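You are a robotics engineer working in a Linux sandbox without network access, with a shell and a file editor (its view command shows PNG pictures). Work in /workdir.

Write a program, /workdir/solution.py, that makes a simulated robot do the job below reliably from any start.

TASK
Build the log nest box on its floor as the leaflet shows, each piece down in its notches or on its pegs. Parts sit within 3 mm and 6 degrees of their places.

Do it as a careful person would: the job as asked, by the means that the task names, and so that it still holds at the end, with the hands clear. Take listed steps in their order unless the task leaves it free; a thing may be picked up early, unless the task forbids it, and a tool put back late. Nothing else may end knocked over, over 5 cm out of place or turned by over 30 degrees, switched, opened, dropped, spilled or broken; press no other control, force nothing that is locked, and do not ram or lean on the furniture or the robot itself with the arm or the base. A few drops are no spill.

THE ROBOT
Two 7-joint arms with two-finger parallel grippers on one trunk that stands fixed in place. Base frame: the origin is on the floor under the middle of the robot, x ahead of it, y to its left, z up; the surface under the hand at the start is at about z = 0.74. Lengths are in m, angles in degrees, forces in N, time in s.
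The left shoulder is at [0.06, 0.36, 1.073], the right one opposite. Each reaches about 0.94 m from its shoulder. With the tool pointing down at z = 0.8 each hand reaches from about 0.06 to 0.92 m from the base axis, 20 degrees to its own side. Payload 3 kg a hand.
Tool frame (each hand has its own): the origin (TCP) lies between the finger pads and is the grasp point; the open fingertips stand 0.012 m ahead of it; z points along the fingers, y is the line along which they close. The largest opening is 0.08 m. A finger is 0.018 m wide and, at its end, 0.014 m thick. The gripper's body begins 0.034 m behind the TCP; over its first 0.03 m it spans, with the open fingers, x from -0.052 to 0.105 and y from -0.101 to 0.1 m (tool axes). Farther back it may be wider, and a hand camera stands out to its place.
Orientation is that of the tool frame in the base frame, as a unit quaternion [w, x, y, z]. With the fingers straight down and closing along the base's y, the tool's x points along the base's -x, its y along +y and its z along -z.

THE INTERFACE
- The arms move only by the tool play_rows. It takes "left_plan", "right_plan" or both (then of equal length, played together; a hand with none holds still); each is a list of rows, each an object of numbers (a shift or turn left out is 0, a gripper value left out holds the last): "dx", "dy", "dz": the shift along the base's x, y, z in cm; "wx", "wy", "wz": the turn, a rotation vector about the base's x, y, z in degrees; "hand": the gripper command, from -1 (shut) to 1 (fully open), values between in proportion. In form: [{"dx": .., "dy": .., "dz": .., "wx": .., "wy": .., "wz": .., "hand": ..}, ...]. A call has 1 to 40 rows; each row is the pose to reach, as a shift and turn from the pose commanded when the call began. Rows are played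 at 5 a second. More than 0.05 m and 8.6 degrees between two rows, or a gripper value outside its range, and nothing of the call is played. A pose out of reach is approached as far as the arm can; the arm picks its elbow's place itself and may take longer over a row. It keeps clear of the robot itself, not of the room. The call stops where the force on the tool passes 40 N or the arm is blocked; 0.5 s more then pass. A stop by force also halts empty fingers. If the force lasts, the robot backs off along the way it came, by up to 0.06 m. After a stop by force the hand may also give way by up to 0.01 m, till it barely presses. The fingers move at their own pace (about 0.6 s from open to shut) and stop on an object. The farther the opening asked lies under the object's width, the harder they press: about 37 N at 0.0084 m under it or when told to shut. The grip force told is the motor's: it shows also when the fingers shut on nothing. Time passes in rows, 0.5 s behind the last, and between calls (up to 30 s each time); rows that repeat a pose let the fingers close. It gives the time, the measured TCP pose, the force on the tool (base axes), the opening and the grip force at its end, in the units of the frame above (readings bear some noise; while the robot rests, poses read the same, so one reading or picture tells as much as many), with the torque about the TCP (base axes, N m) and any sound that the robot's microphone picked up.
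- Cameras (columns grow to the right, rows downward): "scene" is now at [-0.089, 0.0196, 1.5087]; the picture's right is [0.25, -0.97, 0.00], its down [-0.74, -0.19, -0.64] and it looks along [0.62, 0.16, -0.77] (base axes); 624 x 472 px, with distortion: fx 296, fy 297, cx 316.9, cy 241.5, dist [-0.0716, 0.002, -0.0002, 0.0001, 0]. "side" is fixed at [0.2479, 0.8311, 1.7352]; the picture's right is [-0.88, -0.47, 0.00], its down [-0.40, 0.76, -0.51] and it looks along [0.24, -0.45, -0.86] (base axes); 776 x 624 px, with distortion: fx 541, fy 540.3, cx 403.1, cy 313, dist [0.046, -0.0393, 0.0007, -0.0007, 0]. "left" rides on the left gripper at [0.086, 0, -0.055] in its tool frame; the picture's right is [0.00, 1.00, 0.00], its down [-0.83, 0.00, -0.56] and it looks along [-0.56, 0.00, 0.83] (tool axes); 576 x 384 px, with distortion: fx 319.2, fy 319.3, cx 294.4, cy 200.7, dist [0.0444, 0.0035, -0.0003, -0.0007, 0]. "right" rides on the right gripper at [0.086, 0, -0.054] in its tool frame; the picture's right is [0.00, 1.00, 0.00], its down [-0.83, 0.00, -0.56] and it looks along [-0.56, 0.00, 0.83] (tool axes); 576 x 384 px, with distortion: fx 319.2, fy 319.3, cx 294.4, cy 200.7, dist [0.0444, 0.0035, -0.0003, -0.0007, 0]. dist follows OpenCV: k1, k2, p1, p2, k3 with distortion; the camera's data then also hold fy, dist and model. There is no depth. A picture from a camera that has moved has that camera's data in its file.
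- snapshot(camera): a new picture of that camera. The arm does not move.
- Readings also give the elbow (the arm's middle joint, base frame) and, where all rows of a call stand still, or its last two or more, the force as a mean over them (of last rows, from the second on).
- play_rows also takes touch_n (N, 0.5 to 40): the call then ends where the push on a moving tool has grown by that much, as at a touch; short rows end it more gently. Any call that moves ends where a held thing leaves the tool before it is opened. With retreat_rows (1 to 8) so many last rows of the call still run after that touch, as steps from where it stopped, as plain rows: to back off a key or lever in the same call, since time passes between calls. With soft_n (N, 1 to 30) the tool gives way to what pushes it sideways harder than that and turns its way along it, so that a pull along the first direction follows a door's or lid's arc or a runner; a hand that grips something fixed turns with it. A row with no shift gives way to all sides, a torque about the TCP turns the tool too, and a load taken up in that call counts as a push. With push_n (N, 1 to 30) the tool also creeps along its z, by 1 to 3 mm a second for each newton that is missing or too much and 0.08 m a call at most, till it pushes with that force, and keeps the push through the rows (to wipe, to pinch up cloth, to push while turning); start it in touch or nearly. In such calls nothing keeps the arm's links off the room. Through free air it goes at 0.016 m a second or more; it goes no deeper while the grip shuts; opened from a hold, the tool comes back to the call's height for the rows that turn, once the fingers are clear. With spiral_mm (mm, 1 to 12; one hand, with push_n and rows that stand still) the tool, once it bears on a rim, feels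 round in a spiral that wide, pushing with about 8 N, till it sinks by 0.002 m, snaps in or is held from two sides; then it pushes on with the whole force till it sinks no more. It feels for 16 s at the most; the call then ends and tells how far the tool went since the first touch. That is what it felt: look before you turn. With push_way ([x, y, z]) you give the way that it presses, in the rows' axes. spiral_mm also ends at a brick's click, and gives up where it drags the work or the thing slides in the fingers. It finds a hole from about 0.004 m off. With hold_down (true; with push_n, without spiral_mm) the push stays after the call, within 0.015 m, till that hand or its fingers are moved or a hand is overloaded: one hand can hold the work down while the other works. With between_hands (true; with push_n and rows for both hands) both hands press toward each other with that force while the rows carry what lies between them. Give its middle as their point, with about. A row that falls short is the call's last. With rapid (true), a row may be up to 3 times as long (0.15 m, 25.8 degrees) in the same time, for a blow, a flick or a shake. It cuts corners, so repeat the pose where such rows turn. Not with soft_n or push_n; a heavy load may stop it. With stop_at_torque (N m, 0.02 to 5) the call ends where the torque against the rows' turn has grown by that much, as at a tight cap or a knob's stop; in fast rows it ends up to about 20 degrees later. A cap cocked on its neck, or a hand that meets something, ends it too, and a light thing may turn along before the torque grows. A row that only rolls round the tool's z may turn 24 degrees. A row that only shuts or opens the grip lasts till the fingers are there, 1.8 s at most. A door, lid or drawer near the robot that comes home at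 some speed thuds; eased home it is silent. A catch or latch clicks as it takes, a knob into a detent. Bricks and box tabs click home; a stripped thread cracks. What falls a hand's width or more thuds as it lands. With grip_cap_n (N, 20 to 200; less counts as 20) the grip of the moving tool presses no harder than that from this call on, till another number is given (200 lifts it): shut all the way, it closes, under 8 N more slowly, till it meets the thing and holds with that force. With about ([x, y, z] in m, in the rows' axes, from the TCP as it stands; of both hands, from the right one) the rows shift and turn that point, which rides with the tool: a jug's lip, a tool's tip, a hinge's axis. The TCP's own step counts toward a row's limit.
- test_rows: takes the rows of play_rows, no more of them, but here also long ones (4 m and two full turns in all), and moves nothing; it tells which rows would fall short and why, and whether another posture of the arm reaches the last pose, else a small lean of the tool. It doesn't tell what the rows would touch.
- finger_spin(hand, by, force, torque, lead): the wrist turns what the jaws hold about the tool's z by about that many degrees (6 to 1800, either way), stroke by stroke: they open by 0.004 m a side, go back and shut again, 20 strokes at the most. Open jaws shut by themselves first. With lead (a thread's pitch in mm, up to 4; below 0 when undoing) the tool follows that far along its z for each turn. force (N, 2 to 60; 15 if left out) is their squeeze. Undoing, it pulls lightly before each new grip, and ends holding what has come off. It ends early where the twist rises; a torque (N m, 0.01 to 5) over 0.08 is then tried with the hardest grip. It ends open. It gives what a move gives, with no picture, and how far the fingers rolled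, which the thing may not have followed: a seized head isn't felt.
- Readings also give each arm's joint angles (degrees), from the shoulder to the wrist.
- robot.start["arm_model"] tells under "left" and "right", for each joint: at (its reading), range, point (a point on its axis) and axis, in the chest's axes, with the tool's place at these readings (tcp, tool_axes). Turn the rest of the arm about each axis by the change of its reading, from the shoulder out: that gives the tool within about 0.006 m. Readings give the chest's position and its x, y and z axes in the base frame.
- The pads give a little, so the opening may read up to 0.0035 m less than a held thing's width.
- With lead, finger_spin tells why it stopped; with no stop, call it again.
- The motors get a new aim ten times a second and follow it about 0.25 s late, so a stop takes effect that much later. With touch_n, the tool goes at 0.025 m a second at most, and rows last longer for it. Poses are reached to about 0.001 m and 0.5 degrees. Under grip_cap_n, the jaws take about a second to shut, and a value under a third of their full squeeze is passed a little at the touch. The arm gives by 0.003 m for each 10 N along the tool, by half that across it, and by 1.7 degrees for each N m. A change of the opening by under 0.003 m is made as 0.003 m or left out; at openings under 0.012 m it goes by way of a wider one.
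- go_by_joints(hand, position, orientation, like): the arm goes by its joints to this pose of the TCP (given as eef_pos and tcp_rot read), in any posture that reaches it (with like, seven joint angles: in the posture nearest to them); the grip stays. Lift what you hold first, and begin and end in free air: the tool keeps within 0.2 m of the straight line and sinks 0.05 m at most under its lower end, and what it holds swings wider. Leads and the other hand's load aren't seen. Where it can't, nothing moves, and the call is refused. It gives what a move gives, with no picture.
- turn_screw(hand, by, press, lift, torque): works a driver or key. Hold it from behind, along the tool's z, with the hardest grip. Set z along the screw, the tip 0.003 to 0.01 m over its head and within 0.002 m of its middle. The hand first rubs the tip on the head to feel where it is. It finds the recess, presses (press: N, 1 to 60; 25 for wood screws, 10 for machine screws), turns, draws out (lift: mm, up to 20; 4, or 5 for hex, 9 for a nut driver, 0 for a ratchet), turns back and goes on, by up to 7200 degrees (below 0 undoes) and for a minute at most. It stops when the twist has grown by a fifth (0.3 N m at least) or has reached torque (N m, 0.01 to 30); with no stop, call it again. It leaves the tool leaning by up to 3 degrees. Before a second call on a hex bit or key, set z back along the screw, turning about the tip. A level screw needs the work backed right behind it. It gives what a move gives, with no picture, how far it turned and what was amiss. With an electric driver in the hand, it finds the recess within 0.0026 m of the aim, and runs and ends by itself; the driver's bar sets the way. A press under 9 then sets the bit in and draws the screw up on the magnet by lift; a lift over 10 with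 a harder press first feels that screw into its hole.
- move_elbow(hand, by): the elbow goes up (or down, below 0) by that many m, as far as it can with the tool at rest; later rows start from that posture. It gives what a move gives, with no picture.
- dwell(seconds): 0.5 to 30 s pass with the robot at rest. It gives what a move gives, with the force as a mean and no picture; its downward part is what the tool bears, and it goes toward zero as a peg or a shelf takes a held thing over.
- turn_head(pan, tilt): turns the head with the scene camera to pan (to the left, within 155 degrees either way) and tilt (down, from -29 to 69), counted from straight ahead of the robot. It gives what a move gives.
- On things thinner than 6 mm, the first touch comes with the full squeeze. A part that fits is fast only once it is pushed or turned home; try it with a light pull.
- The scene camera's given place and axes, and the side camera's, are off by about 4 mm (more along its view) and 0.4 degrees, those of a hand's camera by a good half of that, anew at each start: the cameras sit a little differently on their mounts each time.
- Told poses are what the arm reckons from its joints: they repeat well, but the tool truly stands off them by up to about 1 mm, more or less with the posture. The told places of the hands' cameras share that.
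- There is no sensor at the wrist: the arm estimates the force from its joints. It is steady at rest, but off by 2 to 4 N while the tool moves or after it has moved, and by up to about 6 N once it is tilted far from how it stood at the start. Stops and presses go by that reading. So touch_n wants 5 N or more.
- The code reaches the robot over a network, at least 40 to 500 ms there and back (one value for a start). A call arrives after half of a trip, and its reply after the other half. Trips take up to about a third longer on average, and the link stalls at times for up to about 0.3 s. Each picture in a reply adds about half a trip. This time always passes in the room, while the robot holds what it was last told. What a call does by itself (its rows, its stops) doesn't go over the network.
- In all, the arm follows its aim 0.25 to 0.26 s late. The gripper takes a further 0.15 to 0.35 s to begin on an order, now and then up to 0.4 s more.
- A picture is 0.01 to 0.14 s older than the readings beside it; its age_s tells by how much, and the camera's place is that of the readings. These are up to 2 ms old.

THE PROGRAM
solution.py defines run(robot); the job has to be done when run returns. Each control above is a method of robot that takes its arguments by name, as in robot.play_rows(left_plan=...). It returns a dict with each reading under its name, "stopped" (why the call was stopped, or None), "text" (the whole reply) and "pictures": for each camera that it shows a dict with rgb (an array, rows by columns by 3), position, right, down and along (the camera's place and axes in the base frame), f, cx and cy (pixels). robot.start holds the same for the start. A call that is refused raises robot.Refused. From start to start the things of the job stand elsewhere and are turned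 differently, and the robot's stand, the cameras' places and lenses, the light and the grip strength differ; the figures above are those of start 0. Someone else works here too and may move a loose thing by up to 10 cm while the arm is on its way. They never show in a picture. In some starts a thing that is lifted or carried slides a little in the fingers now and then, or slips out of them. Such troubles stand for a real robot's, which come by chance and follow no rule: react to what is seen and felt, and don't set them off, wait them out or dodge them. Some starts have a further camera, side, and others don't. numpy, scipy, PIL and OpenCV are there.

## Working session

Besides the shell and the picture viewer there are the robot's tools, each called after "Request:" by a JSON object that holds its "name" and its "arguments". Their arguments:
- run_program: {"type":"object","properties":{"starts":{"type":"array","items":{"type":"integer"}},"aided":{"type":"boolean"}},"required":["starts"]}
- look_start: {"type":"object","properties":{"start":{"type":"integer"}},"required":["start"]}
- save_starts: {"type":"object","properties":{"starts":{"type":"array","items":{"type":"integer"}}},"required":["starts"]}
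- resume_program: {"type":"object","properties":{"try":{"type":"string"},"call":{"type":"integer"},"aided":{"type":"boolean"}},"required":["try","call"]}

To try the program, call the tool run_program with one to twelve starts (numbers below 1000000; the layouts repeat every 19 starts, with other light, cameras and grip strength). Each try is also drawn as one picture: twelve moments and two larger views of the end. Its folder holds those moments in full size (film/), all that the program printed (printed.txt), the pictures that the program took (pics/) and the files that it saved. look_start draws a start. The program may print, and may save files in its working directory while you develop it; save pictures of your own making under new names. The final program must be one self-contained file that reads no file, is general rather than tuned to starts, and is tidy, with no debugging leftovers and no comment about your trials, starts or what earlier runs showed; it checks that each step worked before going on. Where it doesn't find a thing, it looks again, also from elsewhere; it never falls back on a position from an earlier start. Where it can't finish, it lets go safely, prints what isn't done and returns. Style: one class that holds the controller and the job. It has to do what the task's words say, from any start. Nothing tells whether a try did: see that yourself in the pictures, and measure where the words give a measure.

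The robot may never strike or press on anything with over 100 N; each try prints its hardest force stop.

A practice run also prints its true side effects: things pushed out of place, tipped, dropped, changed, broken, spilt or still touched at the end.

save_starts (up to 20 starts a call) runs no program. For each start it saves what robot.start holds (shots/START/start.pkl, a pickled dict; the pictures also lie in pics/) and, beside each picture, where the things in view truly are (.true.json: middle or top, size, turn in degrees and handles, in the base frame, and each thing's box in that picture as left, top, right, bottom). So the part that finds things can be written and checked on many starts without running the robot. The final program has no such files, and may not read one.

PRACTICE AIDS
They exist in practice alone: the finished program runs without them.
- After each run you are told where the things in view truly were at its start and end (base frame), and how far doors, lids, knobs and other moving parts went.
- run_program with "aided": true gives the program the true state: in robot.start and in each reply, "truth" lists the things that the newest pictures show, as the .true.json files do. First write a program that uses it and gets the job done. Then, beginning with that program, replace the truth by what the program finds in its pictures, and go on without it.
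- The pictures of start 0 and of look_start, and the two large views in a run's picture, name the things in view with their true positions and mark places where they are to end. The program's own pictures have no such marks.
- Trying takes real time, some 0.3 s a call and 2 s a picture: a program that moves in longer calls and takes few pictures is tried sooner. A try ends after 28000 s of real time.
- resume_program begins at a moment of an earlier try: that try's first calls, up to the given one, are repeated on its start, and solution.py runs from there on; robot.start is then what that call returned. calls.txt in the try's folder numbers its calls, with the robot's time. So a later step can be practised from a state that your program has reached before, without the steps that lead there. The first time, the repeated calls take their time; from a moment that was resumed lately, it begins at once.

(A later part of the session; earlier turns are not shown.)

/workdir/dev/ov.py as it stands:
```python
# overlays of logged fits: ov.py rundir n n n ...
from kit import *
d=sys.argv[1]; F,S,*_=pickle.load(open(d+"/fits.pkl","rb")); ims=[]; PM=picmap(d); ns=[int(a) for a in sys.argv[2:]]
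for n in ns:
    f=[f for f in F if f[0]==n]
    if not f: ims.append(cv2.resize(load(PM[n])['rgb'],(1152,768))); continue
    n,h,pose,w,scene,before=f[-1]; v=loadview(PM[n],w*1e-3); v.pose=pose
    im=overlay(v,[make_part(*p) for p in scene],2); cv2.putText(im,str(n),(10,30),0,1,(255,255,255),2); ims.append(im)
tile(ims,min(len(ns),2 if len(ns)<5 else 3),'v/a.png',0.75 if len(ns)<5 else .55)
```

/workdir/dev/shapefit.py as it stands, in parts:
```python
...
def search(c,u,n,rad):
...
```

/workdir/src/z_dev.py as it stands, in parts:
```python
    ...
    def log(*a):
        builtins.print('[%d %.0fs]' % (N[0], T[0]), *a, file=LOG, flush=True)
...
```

Request:
{"name": "run_program", "arguments": {"starts": [93,95,96,97,98,99,100,101,102,103,104,105]}}

```text
start 93: the program ran to its end; ended at 1023 s after 397 calls; force stops 0; side effects: none; picture: runs/045_start93/film.png
truly, at the start (base frame, m): nest box floor middle [0.571, 0.121, 0.755], turned -173.0 degrees; long notched log middle [0.417, 0.342, 0.751], turned -100.0 degrees; long notched log middle [0.479, 0.346, 0.751], turned -93.0 degrees; short notched log middle [0.434, -0.119, 0.751], turned -89.0 degrees; short notched log middle [0.485, -0.115, 0.751], turned -90.0 degrees; long notched log middle [0.531, 0.361, 0.751], turned 83.0 degrees; long notched log middle [0.585, 0.335, 0.751], turned -90.0 degrees; short notched log middle [0.501, -0.357, 0.751], turned -14.0 degrees; short notched log middle [0.621, -0.1, 0.751], turned -91.0 degrees; long notched log middle [0.647, 0.33, 0.751], turned -93.0 degrees; long notched log middle [0.694, 0.491, 0.751], turned 9.0 degrees; short notched log middle [0.555, -0.131, 0.751], turned 78.0 degrees; short notched log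 middle [0.686, -0.133, 0.751], turned -91.0 degrees; long notched log middle [0.755, 0.352, 0.751], turned -72.0 degrees; long notched log middle [0.835, 0.389, 0.751], turned -82.0 degrees; holed gable middle [0.499, -0.245, 0.771], turned -88.0 degrees
truly, at the end (base frame, m): nest box floor middle [0.571, 0.121, 0.755], turned -173.0 degrees; long notched log middle [0.578, 0.073, 0.815], turned -173.0 degrees; long notched log middle [0.566, 0.168, 0.815], turned 7.0 degrees; short notched log middle [0.506, 0.113, 0.827], turned -83.0 degrees; short notched log middle [0.637, 0.129, 0.804], turned -83.0 degrees; long notched log middle [0.578, 0.074, 0.838], turned 7.0 degrees; long notched log middle [0.577, 0.073, 0.771], turned -173.0 degrees; short notched log middle [0.637, 0.129, 0.827], turned -83.0 degrees; short notched log middle [0.506, 0.112, 0.782], turned -83.0 degrees; long notched log middle [0.565, 0.168, 0.771], turned -173.0 degrees; long notched log middle [0.577, 0.073, 0.793], turned 7.0 degrees; short notched log middle [0.637, 0.129, 0.782], turned 97.0 degrees; short notched log middle [0.506, 0.112, 0.804], turned -83.0 degrees; long notched log middle [0.565, 0.168, 0.793], turned 7.0 degrees; long notched log middle [0.566, 0.169, 0.838], turned 7.0 degrees; holed gable middle [0.638, 0.13, 0.869], turned 7.0 degrees
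[397] The nest box is built.
built 20 real 996

start 95: the program ran to its end; ended at 845 s after 398 calls; force stops 1, the hardest at 40 N; side effects: none; picture: runs/045_start95/film.png
truly, at the start (base frame, m): nest box floor middle [0.543, 0.223, 0.755], turned -179.0 degrees; long notched log middle [0.367, 0.389, 0.751], turned -95.0 degrees; long notched log middle [0.431, 0.433, 0.751], turned -92.0 degrees; short notched log middle [0.413, 0.009, 0.751], turned 53.0 degrees; short notched log middle [0.758, -0.043, 0.751], turned -83.0 degrees; long notched log middle [0.482, 0.431, 0.751], turned -84.0 degrees; long notched log middle [0.538, 0.451, 0.751], turned -87.0 degrees; short notched log middle [0.5, 0.0, 0.751], turned 93.0 degrees; short notched log middle [0.562, -0.006, 0.751], turned -94.0 degrees; long notched log middle [0.585, 0.435, 0.751], turned -90.0 degrees; long notched log middle [0.636, 0.469, 0.751], turned 81.0 degrees; short notched log middle [0.513, -0.269, 0.751], turned -1.0 degrees; short notched log middle [0.621, 0.003, 0.751], turned -98.0 degrees; long notched log middle [0.685, 0.435, 0.751], turned -90.0 degrees; long notched log middle [0.767, 0.409, 0.751], turned 116.0 degrees; holed gable middle [0.468, -0.116, 0.771], turned -88.0 degrees
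truly, at the end (base frame, m): nest box floor middle [0.543, 0.223, 0.755], turned -179.0 degrees; long notched log middle [0.545, 0.175, 0.838], turned 1.0 degrees; long notched log middle [0.542, 0.271, 0.771], turned -179.0 degrees; short notched log middle [0.478, 0.221, 0.782], turned 91.0 degrees; short notched log middle [0.477, 0.221, 0.827], turned -89.0 degrees; long notched log middle [0.545, 0.175, 0.771], turned -179.0 degrees; long notched log middle [0.543, 0.271, 0.793], turned 1.0 degrees; short notched log middle [0.61, 0.224, 0.782], turned 91.0 degrees; short notched log middle [0.477, 0.222, 0.804], turned -89.0 degrees; long notched log middle [0.544, 0.175, 0.815], turned 1.0 degrees; long notched log middle [0.542, 0.271, 0.815], turned 1.0 degrees; short notched log middle [0.609, 0.225, 0.827], turned -89.0 degrees; short notched log middle [0.609, 0.224, 0.804], turned -89.0 degrees; long notched log middle [0.545, 0.175, 0.793], turned -179.0 degrees; long notched log middle [0.543, 0.271, 0.838], turned -179.0 degrees; holed gable middle [0.61, 0.224, 0.869], turned -179.0 degrees
[398] The nest box is built.
built 20 real 810

start 96: the program ran to its end; ended at 903 s after 400 calls; force stops 0; side effects: none; picture: runs/045_start96/film.png
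truly, at the start (base frame, m): nest box floor middle [0.532, 0.249, 0.755], turned -4.0 degrees; long notched log middle [0.432, 0.498, 0.751], turned -94.0 degrees; long notched log middle [0.485, 0.485, 0.751], turned -90.0 degrees; short notched log middle [0.432, 0.02, 0.751], turned -85.0 degrees; short notched log middle [0.485, 0.021, 0.751], turned -85.0 degrees; long notched log middle [0.534, 0.482, 0.751], turned -87.0 degrees; long notched log middle [0.585, 0.485, 0.751], turned -90.0 degrees; short notched log middle [0.535, 0.05, 0.751], turned -89.0 degrees; short notched log middle [0.592, 0.04, 0.751], turned -91.0 degrees; long notched log middle [0.628, 0.53, 0.751], turned -89.0 degrees; long notched log middle [0.687, 0.453, 0.751], turned -91.0 degrees; short notched log middle [0.635, 0.035, 0.751], turned -90.0 degrees; short notched log middle [0.69, 0.004, 0.751], turned -81.0 degrees; long notched log middle [0.768, 0.475, 0.751], turned 82.0 degrees; long notched log middle [0.785, 0.632, 0.751], turned -168.0 degrees; holed gable middle [0.63, -0.245, 0.771], turned -129.0 degrees
truly, at the end (base frame, m): nest box floor middle [0.532, 0.249, 0.755], turned -4.0 degrees; long notched log middle [0.529, 0.201, 0.771], turned 176.0 degrees; long notched log middle [0.536, 0.296, 0.815], turned 176.0 degrees; short notched log middle [0.599, 0.244, 0.804], turned -94.0 degrees; short notched log middle [0.467, 0.253, 0.782], turned -94.0 degrees; long notched log middle [0.53, 0.2, 0.815], turned -4.0 degrees; long notched log middle [0.536, 0.296, 0.838], turned 176.0 degrees; short notched log middle [0.598, 0.244, 0.782], turned -94.0 degrees; short notched log middle [0.467, 0.252, 0.827], turned -94.0 degrees; long notched log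 middle [0.529, 0.2, 0.838], turned 176.0 degrees; long notched log middle [0.536, 0.297, 0.771], turned 176.0 degrees; short notched log middle [0.599, 0.243, 0.827], turned -94.0 degrees; short notched log middle [0.467, 0.253, 0.804], turned -94.0 degrees; long notched log middle [0.536, 0.296, 0.793], turned -4.0 degrees; long notched log middle [0.529, 0.2, 0.793], turned 176.0 degrees; holed gable middle [0.467, 0.252, 0.869], turned -4.0 degrees
[400] The nest box is built.
built 20 real 881

start 97: the program ran to its end; ended at 1043 s after 474 calls; force stops 0; side effects: none; picture: runs/045_start97/film.png
truly, at the start (base frame, m): nest box floor middle [0.573, 0.088, 0.755], turned -6.0 degrees; long notched log middle [0.425, 0.402, 0.751], turned -94.0 degrees; long notched log middle [0.484, 0.337, 0.751], turned -94.0 degrees; short notched log middle [0.48, -0.073, 0.751], turned -12.0 degrees; short notched log middle [0.414, 0.09, 0.751], turned 94.0 degrees; long notched log middle [0.539, 0.344, 0.751], turned -89.0 degrees; long notched log middle [0.585, 0.335, 0.751], turned -90.0 degrees; short notched log middle [0.709, -0.126, 0.751], turned -112.0 degrees; short notched log middle [0.592, -0.144, 0.751], turned -89.0 degrees; long notched log middle [0.636, 0.301, 0.751], turned -93.0 degrees; long notched log middle [0.687, 0.334, 0.751], turned -87.0 degrees; short notched log middle [0.635, -0.115, 0.751], turned -90.0 degrees; short notched log middle [0.844, -0.183, 0.751], turned 118.0 degrees; long notched log middle [0.741, 0.343, 0.751], turned -87.0 degrees; long notched log middle [0.804, 0.32, 0.751], turned -89.0 degrees; holed gable middle [0.55, -0.283, 0.771], turned -85.0 degrees
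truly, at the end (base frame, m): nest box floor middle [0.573, 0.088, 0.755], turned -6.0 degrees; long notched log middle [0.568, 0.04, 0.771], turned 174.0 degrees; long notched log middle [0.578, 0.136, 0.771], turned 174.0 degrees; short notched log middle [0.508, 0.094, 0.782], turned 84.0 degrees; short notched log middle [0.639, 0.081, 0.782], turned 84.0 degrees; long notched log middle [0.578, 0.135, 0.815], turned -6.0 degrees; long notched log middle [0.568, 0.04, 0.793], turned -6.0 degrees; short notched log middle [0.639, 0.081, 0.804], turned -96.0 degrees; short notched log middle [0.638, 0.081, 0.827], turned -96.0 degrees; long notched log middle [0.577, 0.136, 0.838], turned 175.0 degrees; long notched log middle [0.568, 0.04, 0.815], turned 174.0 degrees; short notched log middle [0.507, 0.094, 0.804], turned -96.0 degrees; short notched log middle [0.507, 0.094, 0.827], turned -96.0 degrees; long notched log middle [0.578, 0.136, 0.793], turned -6.0 degrees; long notched log middle [0.568, 0.04, 0.838], turned -5.0 degrees; holed gable middle [0.638, 0.082, 0.869], turned -6.0 degrees
[116] Piece 5: the left hand met something.
[474] The nest box is built.
built 20 real 984

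start 98: the program ran to its end; ended at 1012 s after 394 calls; force stops 0; side effects: none; picture: runs/045_start98/film.png
truly, at the start (base frame, m): nest box floor middle [0.585, 0.262, 0.755], turned 175.0 degrees; long notched log middle [0.414, 0.359, 0.751], turned 81.0 degrees; long notched log middle [0.473, 0.512, 0.751], turned -91.0 degrees; short notched log middle [0.421, 0.118, 0.751], turned -89.0 degrees; short notched log middle [0.479, 0.024, 0.751], turned -89.0 degrees; long notched log middle [0.517, 0.468, 0.751], turned -88.0 degrees; long notched log middle [0.584, 0.49, 0.751], turned -95.0 degrees; short notched log middle [0.531, 0.043, 0.751], turned -95.0 degrees; short notched log middle [0.585, 0.072, 0.751], turned -89.0 degrees; long notched log middle [0.64, 0.47, 0.751], turned -89.0 degrees; long notched log middle [0.685, 0.485, 0.751], turned -90.0 degrees; short notched log middle [0.663, 0.039, 0.751], turned -71.0 degrees; short notched log middle [0.798, -0.004, 0.751], turned -96.0 degrees; long notched log middle [0.759, 0.425, 0.751], turned -106.0 degrees; long notched log middle [0.62, 0.637, 0.751], turned 163.0 degrees; holed gable middle [0.451, -0.18, 0.771], turned -158.0 degrees
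truly, at the end (base frame, m): nest box floor middle [0.585, 0.262, 0.755], turned 175.0 degrees; long notched log middle [0.589, 0.309, 0.771], turned -5.0 degrees; long notched log middle [0.582, 0.214, 0.838], turned 175.0 degrees; short notched log middle [0.651, 0.256, 0.782], turned -95.0 degrees; short notched log middle [0.652, 0.256, 0.827], turned -94.0 degrees; long notched log middle [0.59, 0.309, 0.838], turned -5.0 degrees; long notched log middle [0.582, 0.214, 0.771], turned 175.0 degrees; short notched log middle [0.52, 0.267, 0.804], turned -95.0 degrees; short notched log middle [0.652, 0.256, 0.804], turned -95.0 degrees; long notched log middle [0.589, 0.309, 0.815], turned -4.0 degrees; long notched log middle [0.582, 0.214, 0.815], turned 176.0 degrees; short notched log middle [0.52, 0.267, 0.782], turned -95.0 degrees; short notched log middle [0.52, 0.267, 0.827], turned -94.0 degrees; long notched log middle [0.59, 0.309, 0.793], turned 175.0 degrees; long notched log middle [0.582, 0.214, 0.793], turned 175.0 degrees; holed gable middle [0.652, 0.257, 0.869], turned 176.0 degrees
[394] The nest box is built.
built 20 real 936

start 99: the program ran to its end; ended at 1361 s after 599 calls; force stops 0; side effects: none; picture: runs/045_start99/film.png
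truly, at the start (base frame, m): nest box floor middle [0.431, 0.179, 0.755], turned -173.0 degrees; long notched log middle [0.331, 0.463, 0.751], turned -88.0 degrees; long notched log middle [0.413, 0.445, 0.751], turned -86.0 degrees; short notched log middle [0.341, -0.038, 0.751], turned -88.0 degrees; short notched log middle [0.395, -0.045, 0.751], turned -91.0 degrees; long notched log middle [0.402, 0.306, 0.751], turned 1.0 degrees; long notched log middle [0.49, 0.451, 0.751], turned -94.0 degrees; short notched log middle [0.441, -0.03, 0.751], turned -91.0 degrees; short notched log middle [0.485, -0.015, 0.751], turned -90.0 degrees; long notched log middle [0.543, 0.43, 0.751], turned -91.0 degrees; long notched log middle [0.585, 0.435, 0.751], turned -90.0 degrees; short notched log middle [0.533, -0.024, 0.751], turned -94.0 degrees; short notched log middle [0.61, 0.02, 0.751], turned -104.0 degrees; long notched log middle [0.635, 0.435, 0.751], turned -90.0 degrees; long notched log middle [0.763, 0.546, 0.751], turned 149.0 degrees; holed gable middle [0.428, -0.264, 0.771], turned 60.0 degrees
truly, at the end (base frame, m): nest box floor middle [0.431, 0.179, 0.755], turned -173.0 degrees; long notched log middle [0.425, 0.227, 0.838], turned -173.0 degrees; long notched log middle [0.425, 0.227, 0.771], turned -173.0 degrees; short notched log middle [0.497, 0.187, 0.782], turned -83.0 degrees; short notched log middle [0.497, 0.187, 0.827], turned -83.0 degrees; long notched log middle [0.437, 0.132, 0.771], turned 7.0 degrees; long notched log middle [0.425, 0.227, 0.793], turned -173.0 degrees; short notched log middle [0.365, 0.171, 0.827], turned -83.0 degrees; short notched log middle [0.496, 0.187, 0.804], turned -83.0 degrees; long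 notched log middle [0.437, 0.132, 0.838], turned -173.0 degrees; long notched log middle [0.425, 0.227, 0.815], turned -173.0 degrees; short notched log middle [0.365, 0.171, 0.804], turned -83.0 degrees; short notched log middle [0.366, 0.171, 0.782], turned -83.0 degrees; long notched log middle [0.437, 0.132, 0.815], turned -173.0 degrees; long notched log middle [0.437, 0.131, 0.793], turned -173.0 degrees; holed gable middle [0.497, 0.187, 0.869], turned -173.0 degrees
[92] Piece 4: the left fingers did not close on their part.
[294] Piece 13: the long log does not sit in its place.
[332] Piece 13: the long log left the fingers.
[474] Piece 18: the roof left the fingers.
[527] Piece 19: the roof left the fingers.
[599] The nest box is built.
built 20 real 1280

start 100: the program ran to its end; ended at 913 s after 403 calls; force stops 0; side effects: none; picture: runs/045_start100/film.png
truly, at the start (base frame, m): nest box floor middle [0.54, 0.119, 0.755], turned 169.0 degrees; long notched log middle [0.418, 0.331, 0.751], turned -88.0 degrees; long notched log middle [0.485, 0.335, 0.751], turned -90.0 degrees; short notched log middle [0.441, -0.156, 0.751], turned -92.0 degrees; short notched log middle [0.493, -0.118, 0.751], turned -87.0 degrees; long notched log middle [0.535, 0.335, 0.751], turned -90.0 degrees; long notched log middle [0.585, 0.335, 0.751], turned -90.0 degrees; short notched log middle [0.544, -0.124, 0.751], turned -89.0 degrees; short notched log middle [0.6, -0.129, 0.751], turned 78.0 degrees; long notched log middle [0.635, 0.335, 0.751], turned -90.0 degrees; long notched log middle [0.674, 0.434, 0.751], turned 90.0 degrees; short notched log middle [0.732, -0.076, 0.751], turned 8.0 degrees; short notched log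 middle [0.802, -0.214, 0.751], turned 84.0 degrees; long notched log middle [0.734, 0.328, 0.751], turned -88.0 degrees; long notched log middle [0.903, 0.352, 0.751], turned 90.0 degrees; holed gable middle [0.436, -0.328, 0.771], turned -17.0 degrees
truly, at the end (base frame, m): nest box floor middle [0.54, 0.119, 0.755], turned 169.0 degrees; long notched log middle [0.55, 0.166, 0.771], turned -11.0 degrees; long notched log middle [0.531, 0.072, 0.771], turned -11.0 degrees; short notched log middle [0.606, 0.105, 0.827], turned -101.0 degrees; short notched log middle [0.606, 0.106, 0.804], turned -101.0 degrees; long notched log middle [0.55, 0.166, 0.793], turned -11.0 degrees; long notched log middle [0.532, 0.072, 0.793], turned -11.0 degrees; short notched log middle [0.476, 0.131, 0.804], turned -101.0 degrees; short notched log middle [0.476, 0.131, 0.782], turned 79.0 degrees; long notched log middle [0.55, 0.165, 0.815], turned 169.0 degrees; long notched log middle [0.532, 0.071, 0.815], turned 169.0 degrees; short notched log middle [0.606, 0.107, 0.782], turned 79.0 degrees; short notched log middle [0.476, 0.13, 0.827], turned 79.0 degrees; long notched log middle [0.55, 0.165, 0.838], turned -11.0 degrees; long notched log middle [0.532, 0.071, 0.838], turned 169.0 degrees; holed gable middle [0.476, 0.131, 0.869], turned -11.0 degrees
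[403] The nest box is built.
built 20 real 863

start 101: the program ran to its end; ended at 1188 s after 508 calls; force stops 0; side effects: none; picture: runs/045_start101/film.png
truly, at the start (base frame, m): nest box floor middle [0.531, 0.176, 0.755], turned -175.0 degrees; long notched log middle [0.422, 0.382, 0.751], turned -83.0 degrees; long notched log middle [0.483, 0.389, 0.751], turned -85.0 degrees; short notched log middle [0.481, -0.032, 0.751], turned -82.0 degrees; short notched log middle [0.51, -0.327, 0.751], turned -21.0 degrees; long notched log middle [0.531, 0.4, 0.751], turned -90.0 degrees; long notched log middle [0.591, 0.395, 0.751], turned -91.0 degrees; short notched log middle [0.539, -0.042, 0.751], turned -94.0 degrees; short notched log middle [0.593, -0.055, 0.751], turned -93.0 degrees; long notched log middle [0.635, 0.385, 0.751], turned -90.0 degrees; long notched log middle [0.686, 0.364, 0.751], turned 95.0 degrees; short notched log middle [0.641, -0.026, 0.751], turned -88.0 degrees; short notched log middle [0.689, -0.063, 0.751], turned -93.0 degrees; long notched log middle [0.634, 0.536, 0.751], turned -179.0 degrees; long notched log middle [0.798, 0.391, 0.751], turned 58.0 degrees; holed gable middle [0.596, -0.171, 0.771], turned -89.0 degrees
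truly, at the end (base frame, m): nest box floor middle [0.531, 0.176, 0.755], turned -175.0 degrees; long notched log middle [0.535, 0.128, 0.771], turned 5.0 degrees; long notched log middle [0.527, 0.224, 0.793], turned 5.0 degrees; short notched log middle [0.466, 0.17, 0.782], turned -85.0 degrees; short notched log middle [0.597, 0.181, 0.827], turned -85.0 degrees; long notched log middle [0.535, 0.128, 0.815], turned -175.0 degrees; long notched log middle [0.527, 0.223, 0.838], turned 5.0 degrees; short notched log middle [0.597, 0.182, 0.782], turned -85.0 degrees; short notched log middle [0.466, 0.17, 0.804], turned -85.0 degrees; long notched log middle [0.535, 0.127, 0.838], turned -175.0 degrees; long notched log middle [0.527, 0.223, 0.815], turned 5.0 degrees; short notched log middle [0.597, 0.182, 0.804], turned -85.0 degrees; short notched log middle [0.465, 0.17, 0.827], turned 95.0 degrees; long notched log middle [0.527, 0.224, 0.771], turned -175.0 degrees; long notched log middle [0.536, 0.128, 0.793], turned 5.0 degrees; holed gable middle [0.597, 0.18, 0.869], turned -175.0 degrees
[106] Piece 5: the roof left the fingers.
[285] Piece 11: the short log does not go down.
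[508] The nest box is built.
built 20 real 1099

start 102: the program ran to its end; ended at 1585 s after 659 calls; force stops 0; side effects: none; picture: runs/045_start102/film.png
truly, at the start (base frame, m): nest box floor middle [0.404, 0.238, 0.755], turned 91.0 degrees; long notched log middle [0.262, 0.513, 0.751], turned -91.0 degrees; long notched log middle [0.321, 0.486, 0.751], turned -91.0 degrees; short notched log middle [0.263, 0.102, 0.751], turned 102.0 degrees; short notched log middle [0.318, 0.022, 0.751], turned -91.0 degrees; long notched log middle [0.368, 0.477, 0.751], turned -92.0 degrees; long notched log middle [0.436, 0.498, 0.751], turned -91.0 degrees; short notched log middle [0.395, -0.267, 0.751], turned 3.0 degrees; short notched log middle [0.41, 0.023, 0.751], turned -63.0 degrees; long notched log middle [0.483, 0.507, 0.751], turned -86.0 degrees; long notched log middle [0.531, 0.424, 0.751], turned -91.0 degrees; short notched log middle [0.485, 0.035, 0.751], turned -90.0 degrees; short notched log middle [0.535, 0.035, 0.751], turned -90.0 degrees; long notched log middle [0.591, 0.466, 0.751], turned -78.0 degrees; long notched log middle [0.682, 0.452, 0.751], turned 84.0 degrees; holed gable middle [0.66, -0.174, 0.771], turned -91.0 degrees
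truly, at the end (base frame, m): nest box floor middle [0.404, 0.238, 0.755], turned 91.0 degrees; long notched log middle [0.453, 0.239, 0.838], turned -89.0 degrees; long notched log middle [0.356, 0.237, 0.815], turned 91.0 degrees; short notched log middle [0.403, 0.304, 0.827], turned 1.0 degrees; short notched log middle [0.405, 0.172, 0.827], turned -179.0 degrees; long notched log middle [0.452, 0.239, 0.815], turned -89.0 degrees; long notched log middle [0.451, 0.239, 0.793], turned 91.0 degrees; short notched log middle [0.403, 0.304, 0.804], turned 1.0 degrees; short notched log middle [0.405, 0.172, 0.782], turned 1.0 degrees; long notched log middle [0.356, 0.237, 0.793], turned 91.0 degrees; long notched log middle [0.452, 0.239, 0.771], turned 91.0 degrees; short notched log middle [0.402, 0.304, 0.782], turned 1.0 degrees; short notched log middle [0.405, 0.172, 0.804], turned 1.0 degrees; long notched log middle [0.356, 0.237, 0.771], turned -89.0 degrees; long notched log middle [0.357, 0.237, 0.838], turned -89.0 degrees; holed gable middle [0.404, 0.304, 0.869], turned -89.0 degrees
[354] Piece 18: the roof left the fingers.
[436] Piece 19: the roof does not go down.
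[474] Piece 19: the floor was not found.
[504] Piece 19: the floor was not found.
[535] Piece 19: the floor was not found.
[565] Piece 19: the floor was not found.
[596] Piece 19: the floor was not found.
[626] Piece 19: the floor was not found.
[657] Piece 19: the floor was not found.
[659] Not built in: roof, chimney.
built 18 real 1368

start 103: the program ran to its end; ended at 835 s after 412 calls; force stops 0; side effects: none; picture: runs/045_start103/film.png
truly, at the start (base frame, m): nest box floor middle [0.597, 0.28, 0.755], turned -174.0 degrees; long notched log middle [0.425, 0.55, 0.751], turned -81.0 degrees; long notched log middle [0.497, 0.534, 0.751], turned -90.0 degrees; short notched log middle [0.425, 0.168, 0.751], turned 79.0 degrees; short notched log middle [0.531, 0.073, 0.751], turned -77.0 degrees; long notched log middle [0.535, 0.535, 0.751], turned -90.0 degrees; long notched log middle [0.629, 0.495, 0.751], turned -88.0 degrees; short notched log middle [0.715, -0.157, 0.751], turned -29.0 degrees; short notched log middle [0.592, 0.076, 0.751], turned -90.0 degrees; long notched log middle [0.754, 0.706, 0.751], turned 84.0 degrees; long notched log middle [0.696, 0.55, 0.751], turned -85.0 degrees; short notched log middle [0.637, 0.066, 0.751], turned -88.0 degrees; short notched log middle [0.707, 0.088, 0.751], turned -83.0 degrees; long notched log middle [0.606, 0.705, 0.751], turned -9.0 degrees; long notched log middle [0.877, 0.628, 0.751], turned 98.0 degrees; holed gable middle [0.531, -0.073, 0.771], turned -61.0 degrees
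truly, at the end (base frame, m): nest box floor middle [0.597, 0.28, 0.755], turned -174.0 degrees; long notched log middle [0.593, 0.328, 0.793], turned -174.0 degrees; long notched log middle [0.592, 0.328, 0.815], turned -174.0 degrees; short notched log middle [0.532, 0.273, 0.782], turned 96.0 degrees; short notched log middle [0.663, 0.287, 0.782], turned -84.0 degrees; long notched log middle [0.603, 0.232, 0.838], turned -174.0 degrees; long notched log middle [0.602, 0.232, 0.771], turned -174.0 degrees; short notched log middle [0.663, 0.287, 0.827], turned -84.0 degrees; short notched log middle [0.532, 0.273, 0.827], turned -84.0 degrees; long notched log middle [0.603, 0.233, 0.815], turned 6.0 degrees; long notched log middle [0.603, 0.232, 0.793], turned -174.0 degrees; short notched log middle [0.663, 0.287, 0.804], turned -84.0 degrees; short notched log middle [0.532, 0.273, 0.804], turned -84.0 degrees; long notched log middle [0.592, 0.328, 0.771], turned 6.0 degrees; long notched log middle [0.593, 0.328, 0.838], turned 6.0 degrees; holed gable middle [0.664, 0.287, 0.869], turned -174.0 degrees
[412] The nest box is built.
built 20 real 822

start 104: the program ran to its end; ended at 912 s after 387 calls; force stops 0; side effects: none; picture: runs/045_start104/film.png
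truly, at the start (base frame, m): nest box floor middle [0.5, 0.134, 0.755], turned -169.0 degrees; long notched log middle [0.373, 0.39, 0.751], turned -84.0 degrees; long notched log middle [0.438, 0.349, 0.751], turned -95.0 degrees; short notched log middle [0.359, -0.166, 0.751], turned 101.0 degrees; short notched log middle [0.495, -0.216, 0.751], turned 175.0 degrees; long notched log middle [0.513, 0.394, 0.751], turned -102.0 degrees; long notched log middle [0.788, 0.367, 0.751], turned -86.0 degrees; short notched log middle [0.456, -0.059, 0.751], turned -62.0 degrees; short notched log middle [0.544, -0.062, 0.751], turned -88.0 degrees; long notched log middle [0.587, 0.381, 0.751], turned -94.0 degrees; long notched log middle [0.639, 0.389, 0.751], turned -91.0 degrees; short notched log middle [0.585, -0.065, 0.751], turned -90.0 degrees; short notched log middle [0.644, -0.067, 0.751], turned -101.0 degrees; long notched log middle [0.68, 0.371, 0.751], turned -89.0 degrees; long notched log middle [0.732, 0.401, 0.751], turned -93.0 degrees; holed gable middle [0.54, -0.269, 0.771], turned -92.0 degrees
truly, at the end (base frame, m): nest box floor middle [0.5, 0.134, 0.755], turned -169.0 degrees; long notched log middle [0.509, 0.086, 0.815], turned 10.0 degrees; long notched log middle [0.509, 0.087, 0.771], turned 11.0 degrees; short notched log middle [0.565, 0.146, 0.782], turned 101.0 degrees; short notched log middle [0.565, 0.145, 0.827], turned -80.0 degrees; long notched log middle [0.491, 0.181, 0.771], turned -169.0 degrees; long notched log middle [0.492, 0.18, 0.838], turned 10.0 degrees; short notched log middle [0.436, 0.121, 0.782], turned -79.0 degrees; short notched log middle [0.436, 0.122, 0.827], turned -80.0 degrees; long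 notched log middle [0.509, 0.086, 0.793], turned -169.0 degrees; long notched log middle [0.509, 0.086, 0.838], turned -170.0 degrees; short notched log middle [0.565, 0.146, 0.804], turned -80.0 degrees; short notched log middle [0.436, 0.122, 0.804], turned -80.0 degrees; long notched log middle [0.492, 0.181, 0.815], turned -170.0 degrees; long notched log middle [0.492, 0.181, 0.793], turned -169.0 degrees; holed gable middle [0.566, 0.145, 0.869], turned 10.0 degrees
[387] The nest box is built.
built 20 real 844

start 105: the program ran to its end; ended at 939 s after 427 calls; force stops 0; side effects: none; picture: runs/045_start105/film.png
truly, at the start (base frame, m): nest box floor middle [0.579, 0.116, 0.755], turned 177.0 degrees; long notched log middle [0.425, 0.164, 0.751], turned -85.0 degrees; long notched log middle [0.477, 0.32, 0.751], turned -86.0 degrees; short notched log middle [0.407, -0.132, 0.751], turned -90.0 degrees; short notched log middle [0.49, -0.129, 0.751], turned -85.0 degrees; long notched log middle [0.534, 0.323, 0.751], turned -85.0 degrees; long notched log middle [0.585, 0.335, 0.751], turned -90.0 degrees; short notched log middle [0.538, -0.069, 0.751], turned -91.0 degrees; short notched log middle [0.587, -0.099, 0.751], turned -90.0 degrees; long notched log middle [0.627, 0.372, 0.751], turned -89.0 degrees; long notched log middle [0.679, 0.365, 0.751], turned -96.0 degrees; short notched log middle [0.629, -0.129, 0.751], turned -91.0 degrees; short notched log middle [0.704, -0.152, 0.751], turned -92.0 degrees; long notched log middle [0.734, 0.304, 0.751], turned -88.0 degrees; long notched log middle [0.814, 0.354, 0.751], turned -104.0 degrees; holed gable middle [0.526, -0.361, 0.771], turned -169.0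 degrees
truly, at the end (base frame, m): nest box floor middle [0.579, 0.115, 0.755], turned 177.0 degrees; long notched log middle [0.582, 0.163, 0.771], turned -3.0 degrees; long notched log middle [0.576, 0.067, 0.771], turned -3.0 degrees; short notched log middle [0.645, 0.111, 0.782], turned -93.0 degrees; short notched log middle [0.645, 0.111, 0.804], turned -93.0 degrees; long notched log middle [0.582, 0.163, 0.793], turned -3.0 degrees; long notched log middle [0.576, 0.067, 0.815], turned 177.0 degrees; short notched log middle [0.513, 0.118, 0.782], turned -93.0 degrees; short notched log middle [0.645, 0.111, 0.827], turned -93.0 degrees; long notched log middle [0.582, 0.163, 0.838], turned 176.0 degrees; long notched log middle [0.581, 0.163, 0.815], turned -3.0 degrees; short notched log middle [0.513, 0.119, 0.827], turned -93.0 degrees; short notched log middle [0.513, 0.118, 0.804], turned -93.0 degrees; long notched log middle [0.576, 0.067, 0.793], turned -3.0 degrees; long notched log middle [0.576, 0.067, 0.838], turned 176.0 degrees; holed gable middle [0.645, 0.111, 0.869], turned -4.0 degrees
[248] Piece 13: the long log left the fingers.
[427] The nest box is built.
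built 20 real 887
```

```bash
cd /workdir; awk -F'[][ ]' '$2>=345 && $2<=475' runs/045_start102/log.txt | cut -c1-175 | sed 's/  */ /g'; grep -B6 -A8 "passed its limit" runs/045_start95/log.txt | cut -c1-330| sed 's/  */ /g'
```

```text
[345 907s] fit floor [ 0.5 -0. -0.4 0. 0.1 0. ] like 0.52 agr 0.77 amt 1210 
[345 907s] fit ridge [ 0.5 0.2 0.6 -0.2 0.1 0.1] like 0.90 agr 0.90 amt 312 rolled 0.66
[347 916s] == step 18 build_in left roof [0.608 0.219] -> [0.455 0.239] cost 5.4 open 30 grip [ 0. 0. 19.5 0. 0. 0. ] 1s
[349 921s] fit roof [ 0.4 0.8 0.6 -0. -0. -0. ] like 0.92 agr 0.95 amt 257 
[354 937s] STOP left stopped in row 6 (left hand): the held thing left the tool; the commanded pose is now the measured one [0.5917, 0.2229, 0.9404] [2.0, 0.2, -0.7] 0.0 {'hea
[354 937s] PRINT Piece 18: the roof left the fingers.
[370 967s] UNWIND left [-20.4, -21.0, -19.6, 135.7, -6.0, 80.2, 6.1]
[384 990s] survey from 354 house 17 {'roof': 2, 'chimney': 1} [0.9 0.91 0.93] 12s
[386 1005s] == step 18 build_in left roof [0.601 0.218] -> [0.456 0.24 ] cost 6.1 open 30 grip [-15. 0. 19.5 0. 0. 0. ] 0s
[388 1010s] fit roof [ 0.5 0.3 0.5 -0. -0. -0.3] like 0.92 agr 0.95 amt 253 
[394 1026s] search roof [ 1.5 -0.7 -1.4 -0.2 0. 0. ] agr 0.89
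[394 1026s] fit floor [-0.5 -0.2 -0. 0. -0. -0. ] like 0.00 agr 0.67 amt 14 
[396 1031s] search roof [ 1.6 -0.7 -1.2 -0.2 0.3 0.3] agr 0.90
[396 1031s] fit floor [-1.2 2.8 0.5 -0. 0. -0.1] like 0.00 agr 0.71 amt 41 
[397 1035s] STOP left stopped in row 9 (left hand): the force on the tool changed by as much as was asked; the commanded pose now lies on the row's line, as far along as the t
[397 1035s] lower short 12.94 dF [ 0.2 -1.5 -1.2] w 0.0137 err [ 0. -0.1 13. 0.1 -0.2 -0.1]
[399 1036s] search roof [ 1.5 -0.2 -1.2 -0.3 0.7 0.2] agr 0.90
[399 1036s] fit floor [ 0.1 0.5 0.6 -0. 0. -0.8] like 0.00 agr 0.87 amt 33 
[400 1041s] STOP left stopped in row 10 (left hand): the force on the tool changed by as much as was asked; the commanded pose now lies on the row's line, as far along as the 
[400 1041s] lower short 13.66 dF [1. 0.1 2.2] w 0.0137 err [ 0.3 0.5 13.6 0.2 0.3 0. ]
[402 1042s] search roof [ 1.7 -0.6 -1.4 -0.3 0.1 0.2] agr 0.90
[402 1042s] fit floor [-0.6 0.8 0.5 -0. -0. -0.2] like 0.00 agr 0.73 amt 29 
[403 1046s] STOP left stopped in row 10 (left hand): the force on the tool changed by as much as was asked; the commanded pose now lies on the row's line, as far along as the 
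[403 1046s] lower short 14.06 dF [1. 1.2 2.6] w 0.0137 err [ 0.3 0. 14.2 0.1 -0.4 -0.1]
[405 1048s] search roof [ 1.4 -0.1 -0.6 -0. -0.1 0. ] agr 0.90
[405 1048s] fit floor [-0.6 0.7 0.2 -0. 0. 0.3] like 0.00 agr 0.69 amt 56 
[406 1053s] lower short 2.93 dF [ 4.8 -0.6 4.4] w 0.0137 err [ 0. 1.7 3. 0.6 -0.2 0.3]
[409 1058s] fit floor [ 3.6 -4.3 2.2 -0.1 0. 0.6] like 0.63 agr 0.72 amt 412 
[409 1058s] fit roof [-3. 1.1 2.6 -0.3 -0.5 0.5] like 0.87 agr 0.91 amt 246 
[410 1058s] == step 19 build_in left roof [0.47 0.698] -> [0.348 0.238] cost 12.6 open 30 grip [17.6 0. 22.4 0. 42. 0. ] 0s
[412 1064s] fit roof [ 0.2 0.2 0.7 -0. 0. -0. ] like 0.95 agr 0.97 amt 305 
[418 1082s] search roof [ 1.8 -1. -3.9 -0.1 -4. 0.1] agr 0.92
[418 1082s] fit floor [-1. -4.1 0.7 0. -0. -0.2] like 0.00 agr 0.62 amt 46 
[420 1087s] search roof [ 1.6 -1. -3.7 -0.2 -4. 0.2] agr 0.98
[420 1087s] fit floor [-0.1 -0.9 -2.4 -0. 0.1 -0.3] like 0.76 agr 0.77 amt 297 
[421 1090s] STOP left stopped in row 5 (left hand): the force on the tool changed by as much as was asked; the commanded pose now lies on the row's line, as far along as the t
[421 1090s] lower short 17.88 dF [1.2 0.9 1. ] w 0.0137 err [ 0.2 -0.1 18. 0.2 0.5 -0. ]
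[423 1092s] search roof [ 2. -0.8 -3.8 -0.1 -3.9 0.1] agr 0.94
[423 1092s] fit floor [-0.2 -0.4 -1.9 -0. 0. 0.1] like 1.00 agr 0.87 amt 233 
[424 1095s] STOP left stopped in row 7 (left hand): the force on the tool changed by as much as was asked; the commanded pose now lies on the row's line, as far along as the t
[424 1095s] lower short 17.10 dF [-0.2 0.2 1.5] w 0.0137 err [-0.1 0.3 17.2 0.3 0.3 -0.1]
[426 1097s] search roof [ 1.8 -0.8 -3.8 -0.1 -3.3 0.2] agr 0.96
[426 1097s] fit floor [ 0.2 -1.7 -2.6 -0. 0. -0.1] like 1.00 agr 0.84 amt 237 
[427 1100s] STOP left stopped in row 7 (left hand): the force on the tool changed by as much as was asked; the commanded pose now lies on the row's line, as far along as the t
[427 1100s] lower short 18.34 dF [-1.8 -0.4 1.9] w 0.0137 err [ 0.4 0.1 18.4 -0.1 0.2 0.1]
[429 1102s] search roof [ 1.4 -1.1 -3.2 -0.2 -3. 0.2] agr 0.95
[429 1102s] fit floor [ 0.1 -1.2 -2.9 -0. 0.1 -0.2] like 1.00 agr 0.88 amt 228 
[430 1105s] STOP left stopped in row 6 (left hand): the force on the tool changed by as much as was asked; the commanded pose now lies on the row's line, as far along as the t
[430 1105s] lower short 19.30 dF [-1.2 0.1 2. ] w 0.0137 err [ 0.6 -0.7 19.4 0.1 0.3 -0. ]
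[432 1106s] search roof [ 1.2 -0.4 -3.3 -0.2 -2.8 0.1] agr 0.97
[432 1106s] fit floor [-0.4 -2.5 -3.4 -0.1 0. -0.3] like 1.00 agr 0.76 amt 239 
[433 1110s] STOP left stopped in row 5 (left hand): the force on the tool changed by as much as was asked; the commanded pose now lies on the row's line, as far along as the t
[433 1110s] lower short 20.60 dF [-0.6 -0.8 2.3] w 0.0137 err [-0.2 0.1 20.7 0.1 0.3 0.1]
[435 1111s] search roof [ 1.1 -0.8 -2.9 -0.3 -2.1 0.2] agr 0.96
[435 1111s] fit floor [0.6 0.5 0.8 0. 0. 0.2] like 1.00 agr 0.66 amt 243 
[436 1115s] STOP left stopped in row 7 (left hand): the force on the tool changed by as much as was asked; the commanded pose now lies on the row's line, as far along as the t
[436 1115s] lower short 17.15 dF [-2.2 0.1 -0.2] w 0.0137 err [-0.2 -0.4 17.2 -0.1 0.2 0.1]
[436 1115s] PRINT Piece 19: the roof does not go down.
[440 1123s] search roof [ 0.6 -1.2 -3. -0.3 -1.7 0.2] agr 0.86
[442 1131s] STOP left stopped in row 22 (left hand): the force on the tool changed by as much as was asked; the commanded pose now lies on the row's line, as far along as the 
[442 1131s] lower short 1.12 dF [ 0.9 -0.2 3.7] w 0.0137 err [ 0.4 0.7 1.2 -0. 0.1 0.3]
[445 1135s] fit roof [ 0.7 0.3 0.8 -0. 0. 0.2] like 0.93 agr 0.95 amt 303 
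[474 1191s] survey from 445 house 18 {} [] 9s
[474 1191s] PRINT Piece 19: the floor was not found.
[336 714s] fit floor [0.1 0.3 0.5 0. 0. 0. ] like 0.83 agr 0.71 amt 950 
[337 717s] lower short 1.43 dF [-0.3 -0.1 3.5] w 0.0212 err [ 0.5 0.2 1.5 -0.1 -0.1 0. ]
[340 722s] fit floor [-0.1 0.3 -0. 0.1 -0. 0.1] like 0.54 agr 0.74 amt 1178 
[340 722s] fit ridge [-0.1 0.1 1.2 -0.2 0.3 0.2] like 0.85 agr 0.86 amt 307 rolled 0.63
[341 722s] == step 18 build_in left roof [0.51 0.69] -> [0.546 0.17 ] cost 6.4 open 30 grip [ 0. 0. 19.5 0. 0. 0. ] 1s
[343 727s] fit roof [ 0.2 0.7 0.6 0. -0. -0. ] like 0.94 agr 0.96 amt 259 
[346 734s] STOP left stopped in row 1 (left hand): the force on the tool passed its limit at 40 N (the readings are from after the stop); the commanded pose is now the measured one [0.5095, 0.6903, 0.7609] [0.4, 1.0, 2.1] 0.0134 {}
[350 744s] search roof [ 1.2 0.1 0.4 0.2 0.6 -0.4] agr 0.91
[350 744s] fit floor [-0. -0. 0. 0. 0. -0.] like 0.00 agr 0.00 amt 0 
[352 747s] search roof [ 1.5 0.1 0.2 -0.2 0. -0. ] agr 0.94
[352 747s] fit floor [ 1.1 -0.1 0.4 0. -0. 0.4] like 0.00 agr 0.77 amt 56 
[353 751s] lower short 1.32 dF [ 1.5 -2.3 3.2] w 0.0133 err [-0.1 -0.1 1.3 -0.2 -0.3 -0.2]
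[356 754s] fit floor [-1.5 -0.9 1.2 -0.1 0. -0.3] like 0.75 agr 0.83 amt 379 
[356 754s] fit roof [-0.4 0.6 0.7 -0.1 -0.2 -0.3] like 0.91 agr 0.93 amt 249 
[357 754s] == step 19 build_in left roof [0.769 0.621] -> [0.543 0.276] cost 6.7 open 30 grip [ 0. 0. 19.5 0. 0. 0. ] 0s
```

```bash
cd /workdir; python dev/ov.py runs/045_start102 394 396 405 409 420 435
```

```text
(no output)
```

View /workdir/v/a.png

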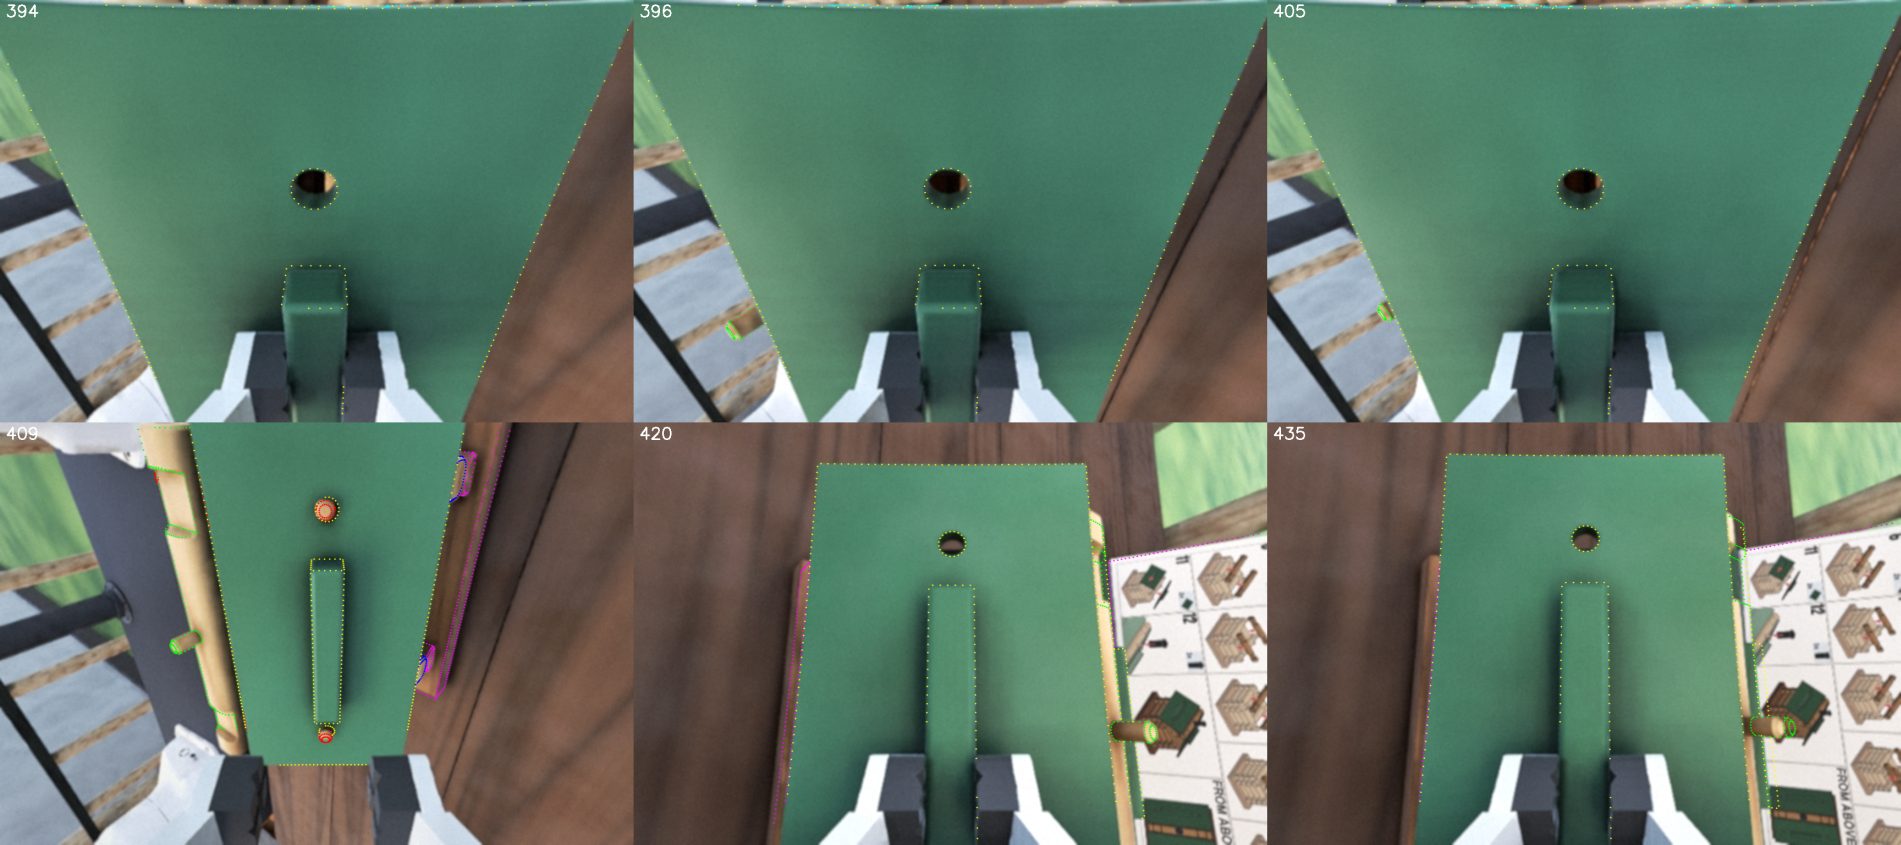

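```bash
cd /workdir; cat > dev/t51.py <<'E'
# house corrections made while a part is held: amount of evidence, correction, and how the lowering went
import sys,re,numpy as np,collections
R=collections.defaultdict(list)
for d in sys.argv[1:]:
    kind=None
    for l in open(d+'/log.txt'):
        if m:=re.search(r'== step (\d+) (\w+) (\w+) ([a-z ]+) \[',l):
            kind=m[4] if m[2]=='build_in' else None; cur=dict(d=d[5:],step=m[1],hand=m[3],fits=[],lows=[],post=None,grip=re.search(r'grip \[(.*?)\]',l)[1].split()); done=False
            if kind: R[kind].append(cur)
        elif not kind: continue
        elif 'search' in l: pend=True
        elif 'PRINT' in l: kind=None
        elif m:=re.search(r'fit floor \[(.*?)\] like \S+ agr (\S+) amt (\d+)',l):
            v=np.r_[np.array(m[1].split(),float),int(m[3])]
            if pend: cur['fits'].append(v)
            else: cur['post']=v
            pend=False
        elif m:=re.search(r'lower short (\S+)',l): cur['lows'].append(float(m[1]))
for k,r in R.items():
    r=[c for c in r if len(c['fits'])>1 and c['lows']]
    A=np.array([c['fits'][1] for c in r]); S=np.array([c['fits'][0]+c['fits'][1] for c in r])
    print(k,len(r),'amt',np.percentile(A[:,6],[0,5,50,95]).round(),'|x|',np.percentile(abs(S[:,0]),[50,90,100]).round(1),'|y|',np.percentile(abs(S[:,1]),[50,90,100]).round(1),'retries',sum(len(c['lows'])>1 for c in r))
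    if k in('roof',):
        for c in r:
            s=c['fits'][0]+c['fits'][1]
            if len(c['lows'])>1 or np.hypot(*s[:2])>1.6: print('   ',c['d'],c['step'],c['hand'][0],c['grip'][0],c['grip'][4],'corr',s[[0,1,5]].round(1),int(c['fits'][0][6]),int(c['fits'][1][6]),np.round(c['lows']),'total',sum(c['fits'])[:2].round(1),'post',c['post'][:3] if c['post'] is not None else None)
        ok=[c for c in r if c['post'] is not None and len(c['lows'])==1]
        S=np.array([(c['fits'][0]+c['fits'][1])[:2] for c in ok]); P=np.array([c['post'][:2] for c in ok])
        print('rms post fit from corrected',np.sqrt((P**2).mean(0)).round(2),'from uncorrected',np.sqrt(((P+S)**2).mean(0)).round(2))
E
python dev/t51.py runs/03[04]_* runs/04[235]_*
```

```text
long log 433 amt [152. 172. 454. 749.] |x| [0.2 0.7 2.4] |y| [0.3 0.8 1.9] retries 4
short log 325 amt [230. 253. 437. 770.] |x| [0.4 1.  2.3] |y| [0.3 0.8 1.5] retries 9
gable 106 amt [427. 736. 834. 947.] |x| [0.3 1.  1.9] |y| [0.3 1.  2.2] retries 4
ridge 53 amt [ 672.  723. 1010. 1166.] |x| [0.2 0.6 1.7] |y| [0.4 0.9 1.4] retries 3
roof 103 amt [ 18.  22.  25. 520.] |x| [0.4 1.1 1.9] |y| [0.5 1.4 5. ] retries 5
    030_start60 18 l 0. 0. corr [-0.3  0.8  0. ] 0 25 [13.  1.] total [-0.4  1.1] post [ 0.5 -0.8  1.3]
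    030_start62 19 l -15. 0. corr [0.6 1.5 0.3] 53 233 [0.] total [0.6 1.5] post [-1.  -1.7 -0.5]
    034_start75 18 l 0. 0. corr [-1.1  1.7 -0.2] 0 67 [14.  2.] total [-0.9  2.5] post [ 1.5 -1.7  1.1]
    042_start12345 19 l 17.6 42. corr [-0.2 -3.4 -0.3] 38 319 [2.] total [-0.2 -3.4] post [-0.3  2.1  1.6]
    042_start73 19 l -28. 0. corr [ 0.4 -2.2  0.2] 552 484 [3.] total [ 0.4 -2.2] post [0.  0.2 2.1]
    043_start82 19 l -0.3 -12. corr [1.  1.8 0. ] 0 18 [2.] total [1.  1.8] post [-0.  -0.8  1.2]
    043_start83 19 l 2.6 42. corr [ 0.5 -2.3  0.1] 0 226 [1.] total [ 0.5 -2.3] post [-0.3  0.6  0.5]
    045_start100 18 l 0. 0. corr [-1.9  1.2 -0.4] 0 80 [1.] total [-1.9  1.2] post [ 0.5 -1.4  0.9]
    045_start102 18 l -15. 0. corr [-1.7  2.6 -0.1] 14 41 [13. 14. 14.  3.] total [-2.8  4.6] post [ 3.6 -4.3  2.2]
    045_start102 19 l 17.6 42. corr [-1.1 -5.  -0.5] 46 297 [18. 17. 18. 19. 21. 17.] total [ -0.8 -10.3] post None
    045_start93 19 r 2.6 42. corr [ 0.  -1.7  0.2] 0 260 [0.] total [ 0.  -1.7] post [-0.3 -0.   0.2]
    045_start95 19 l 0. 0. corr [ 1.4  0.8 -0.1] 0 25 [1.] total [1.4 0.8] post [-1.1 -0.2  0.6]
    045_start96 18 l 0. 0. corr [0.  1.8 0.2] 0 70 [13.  2.] total [-0.1  2.3] post [ 1.9 -2.6  1.7]
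rms post fit from corrected [0.64 0.71] from uncorrected [0.62 0.72]
chimney 51 amt [ 790.  824.  961. 1004.] |x| [0.5 1.  1.5] |y| [0.4 1.1 2. ] retries 5
```

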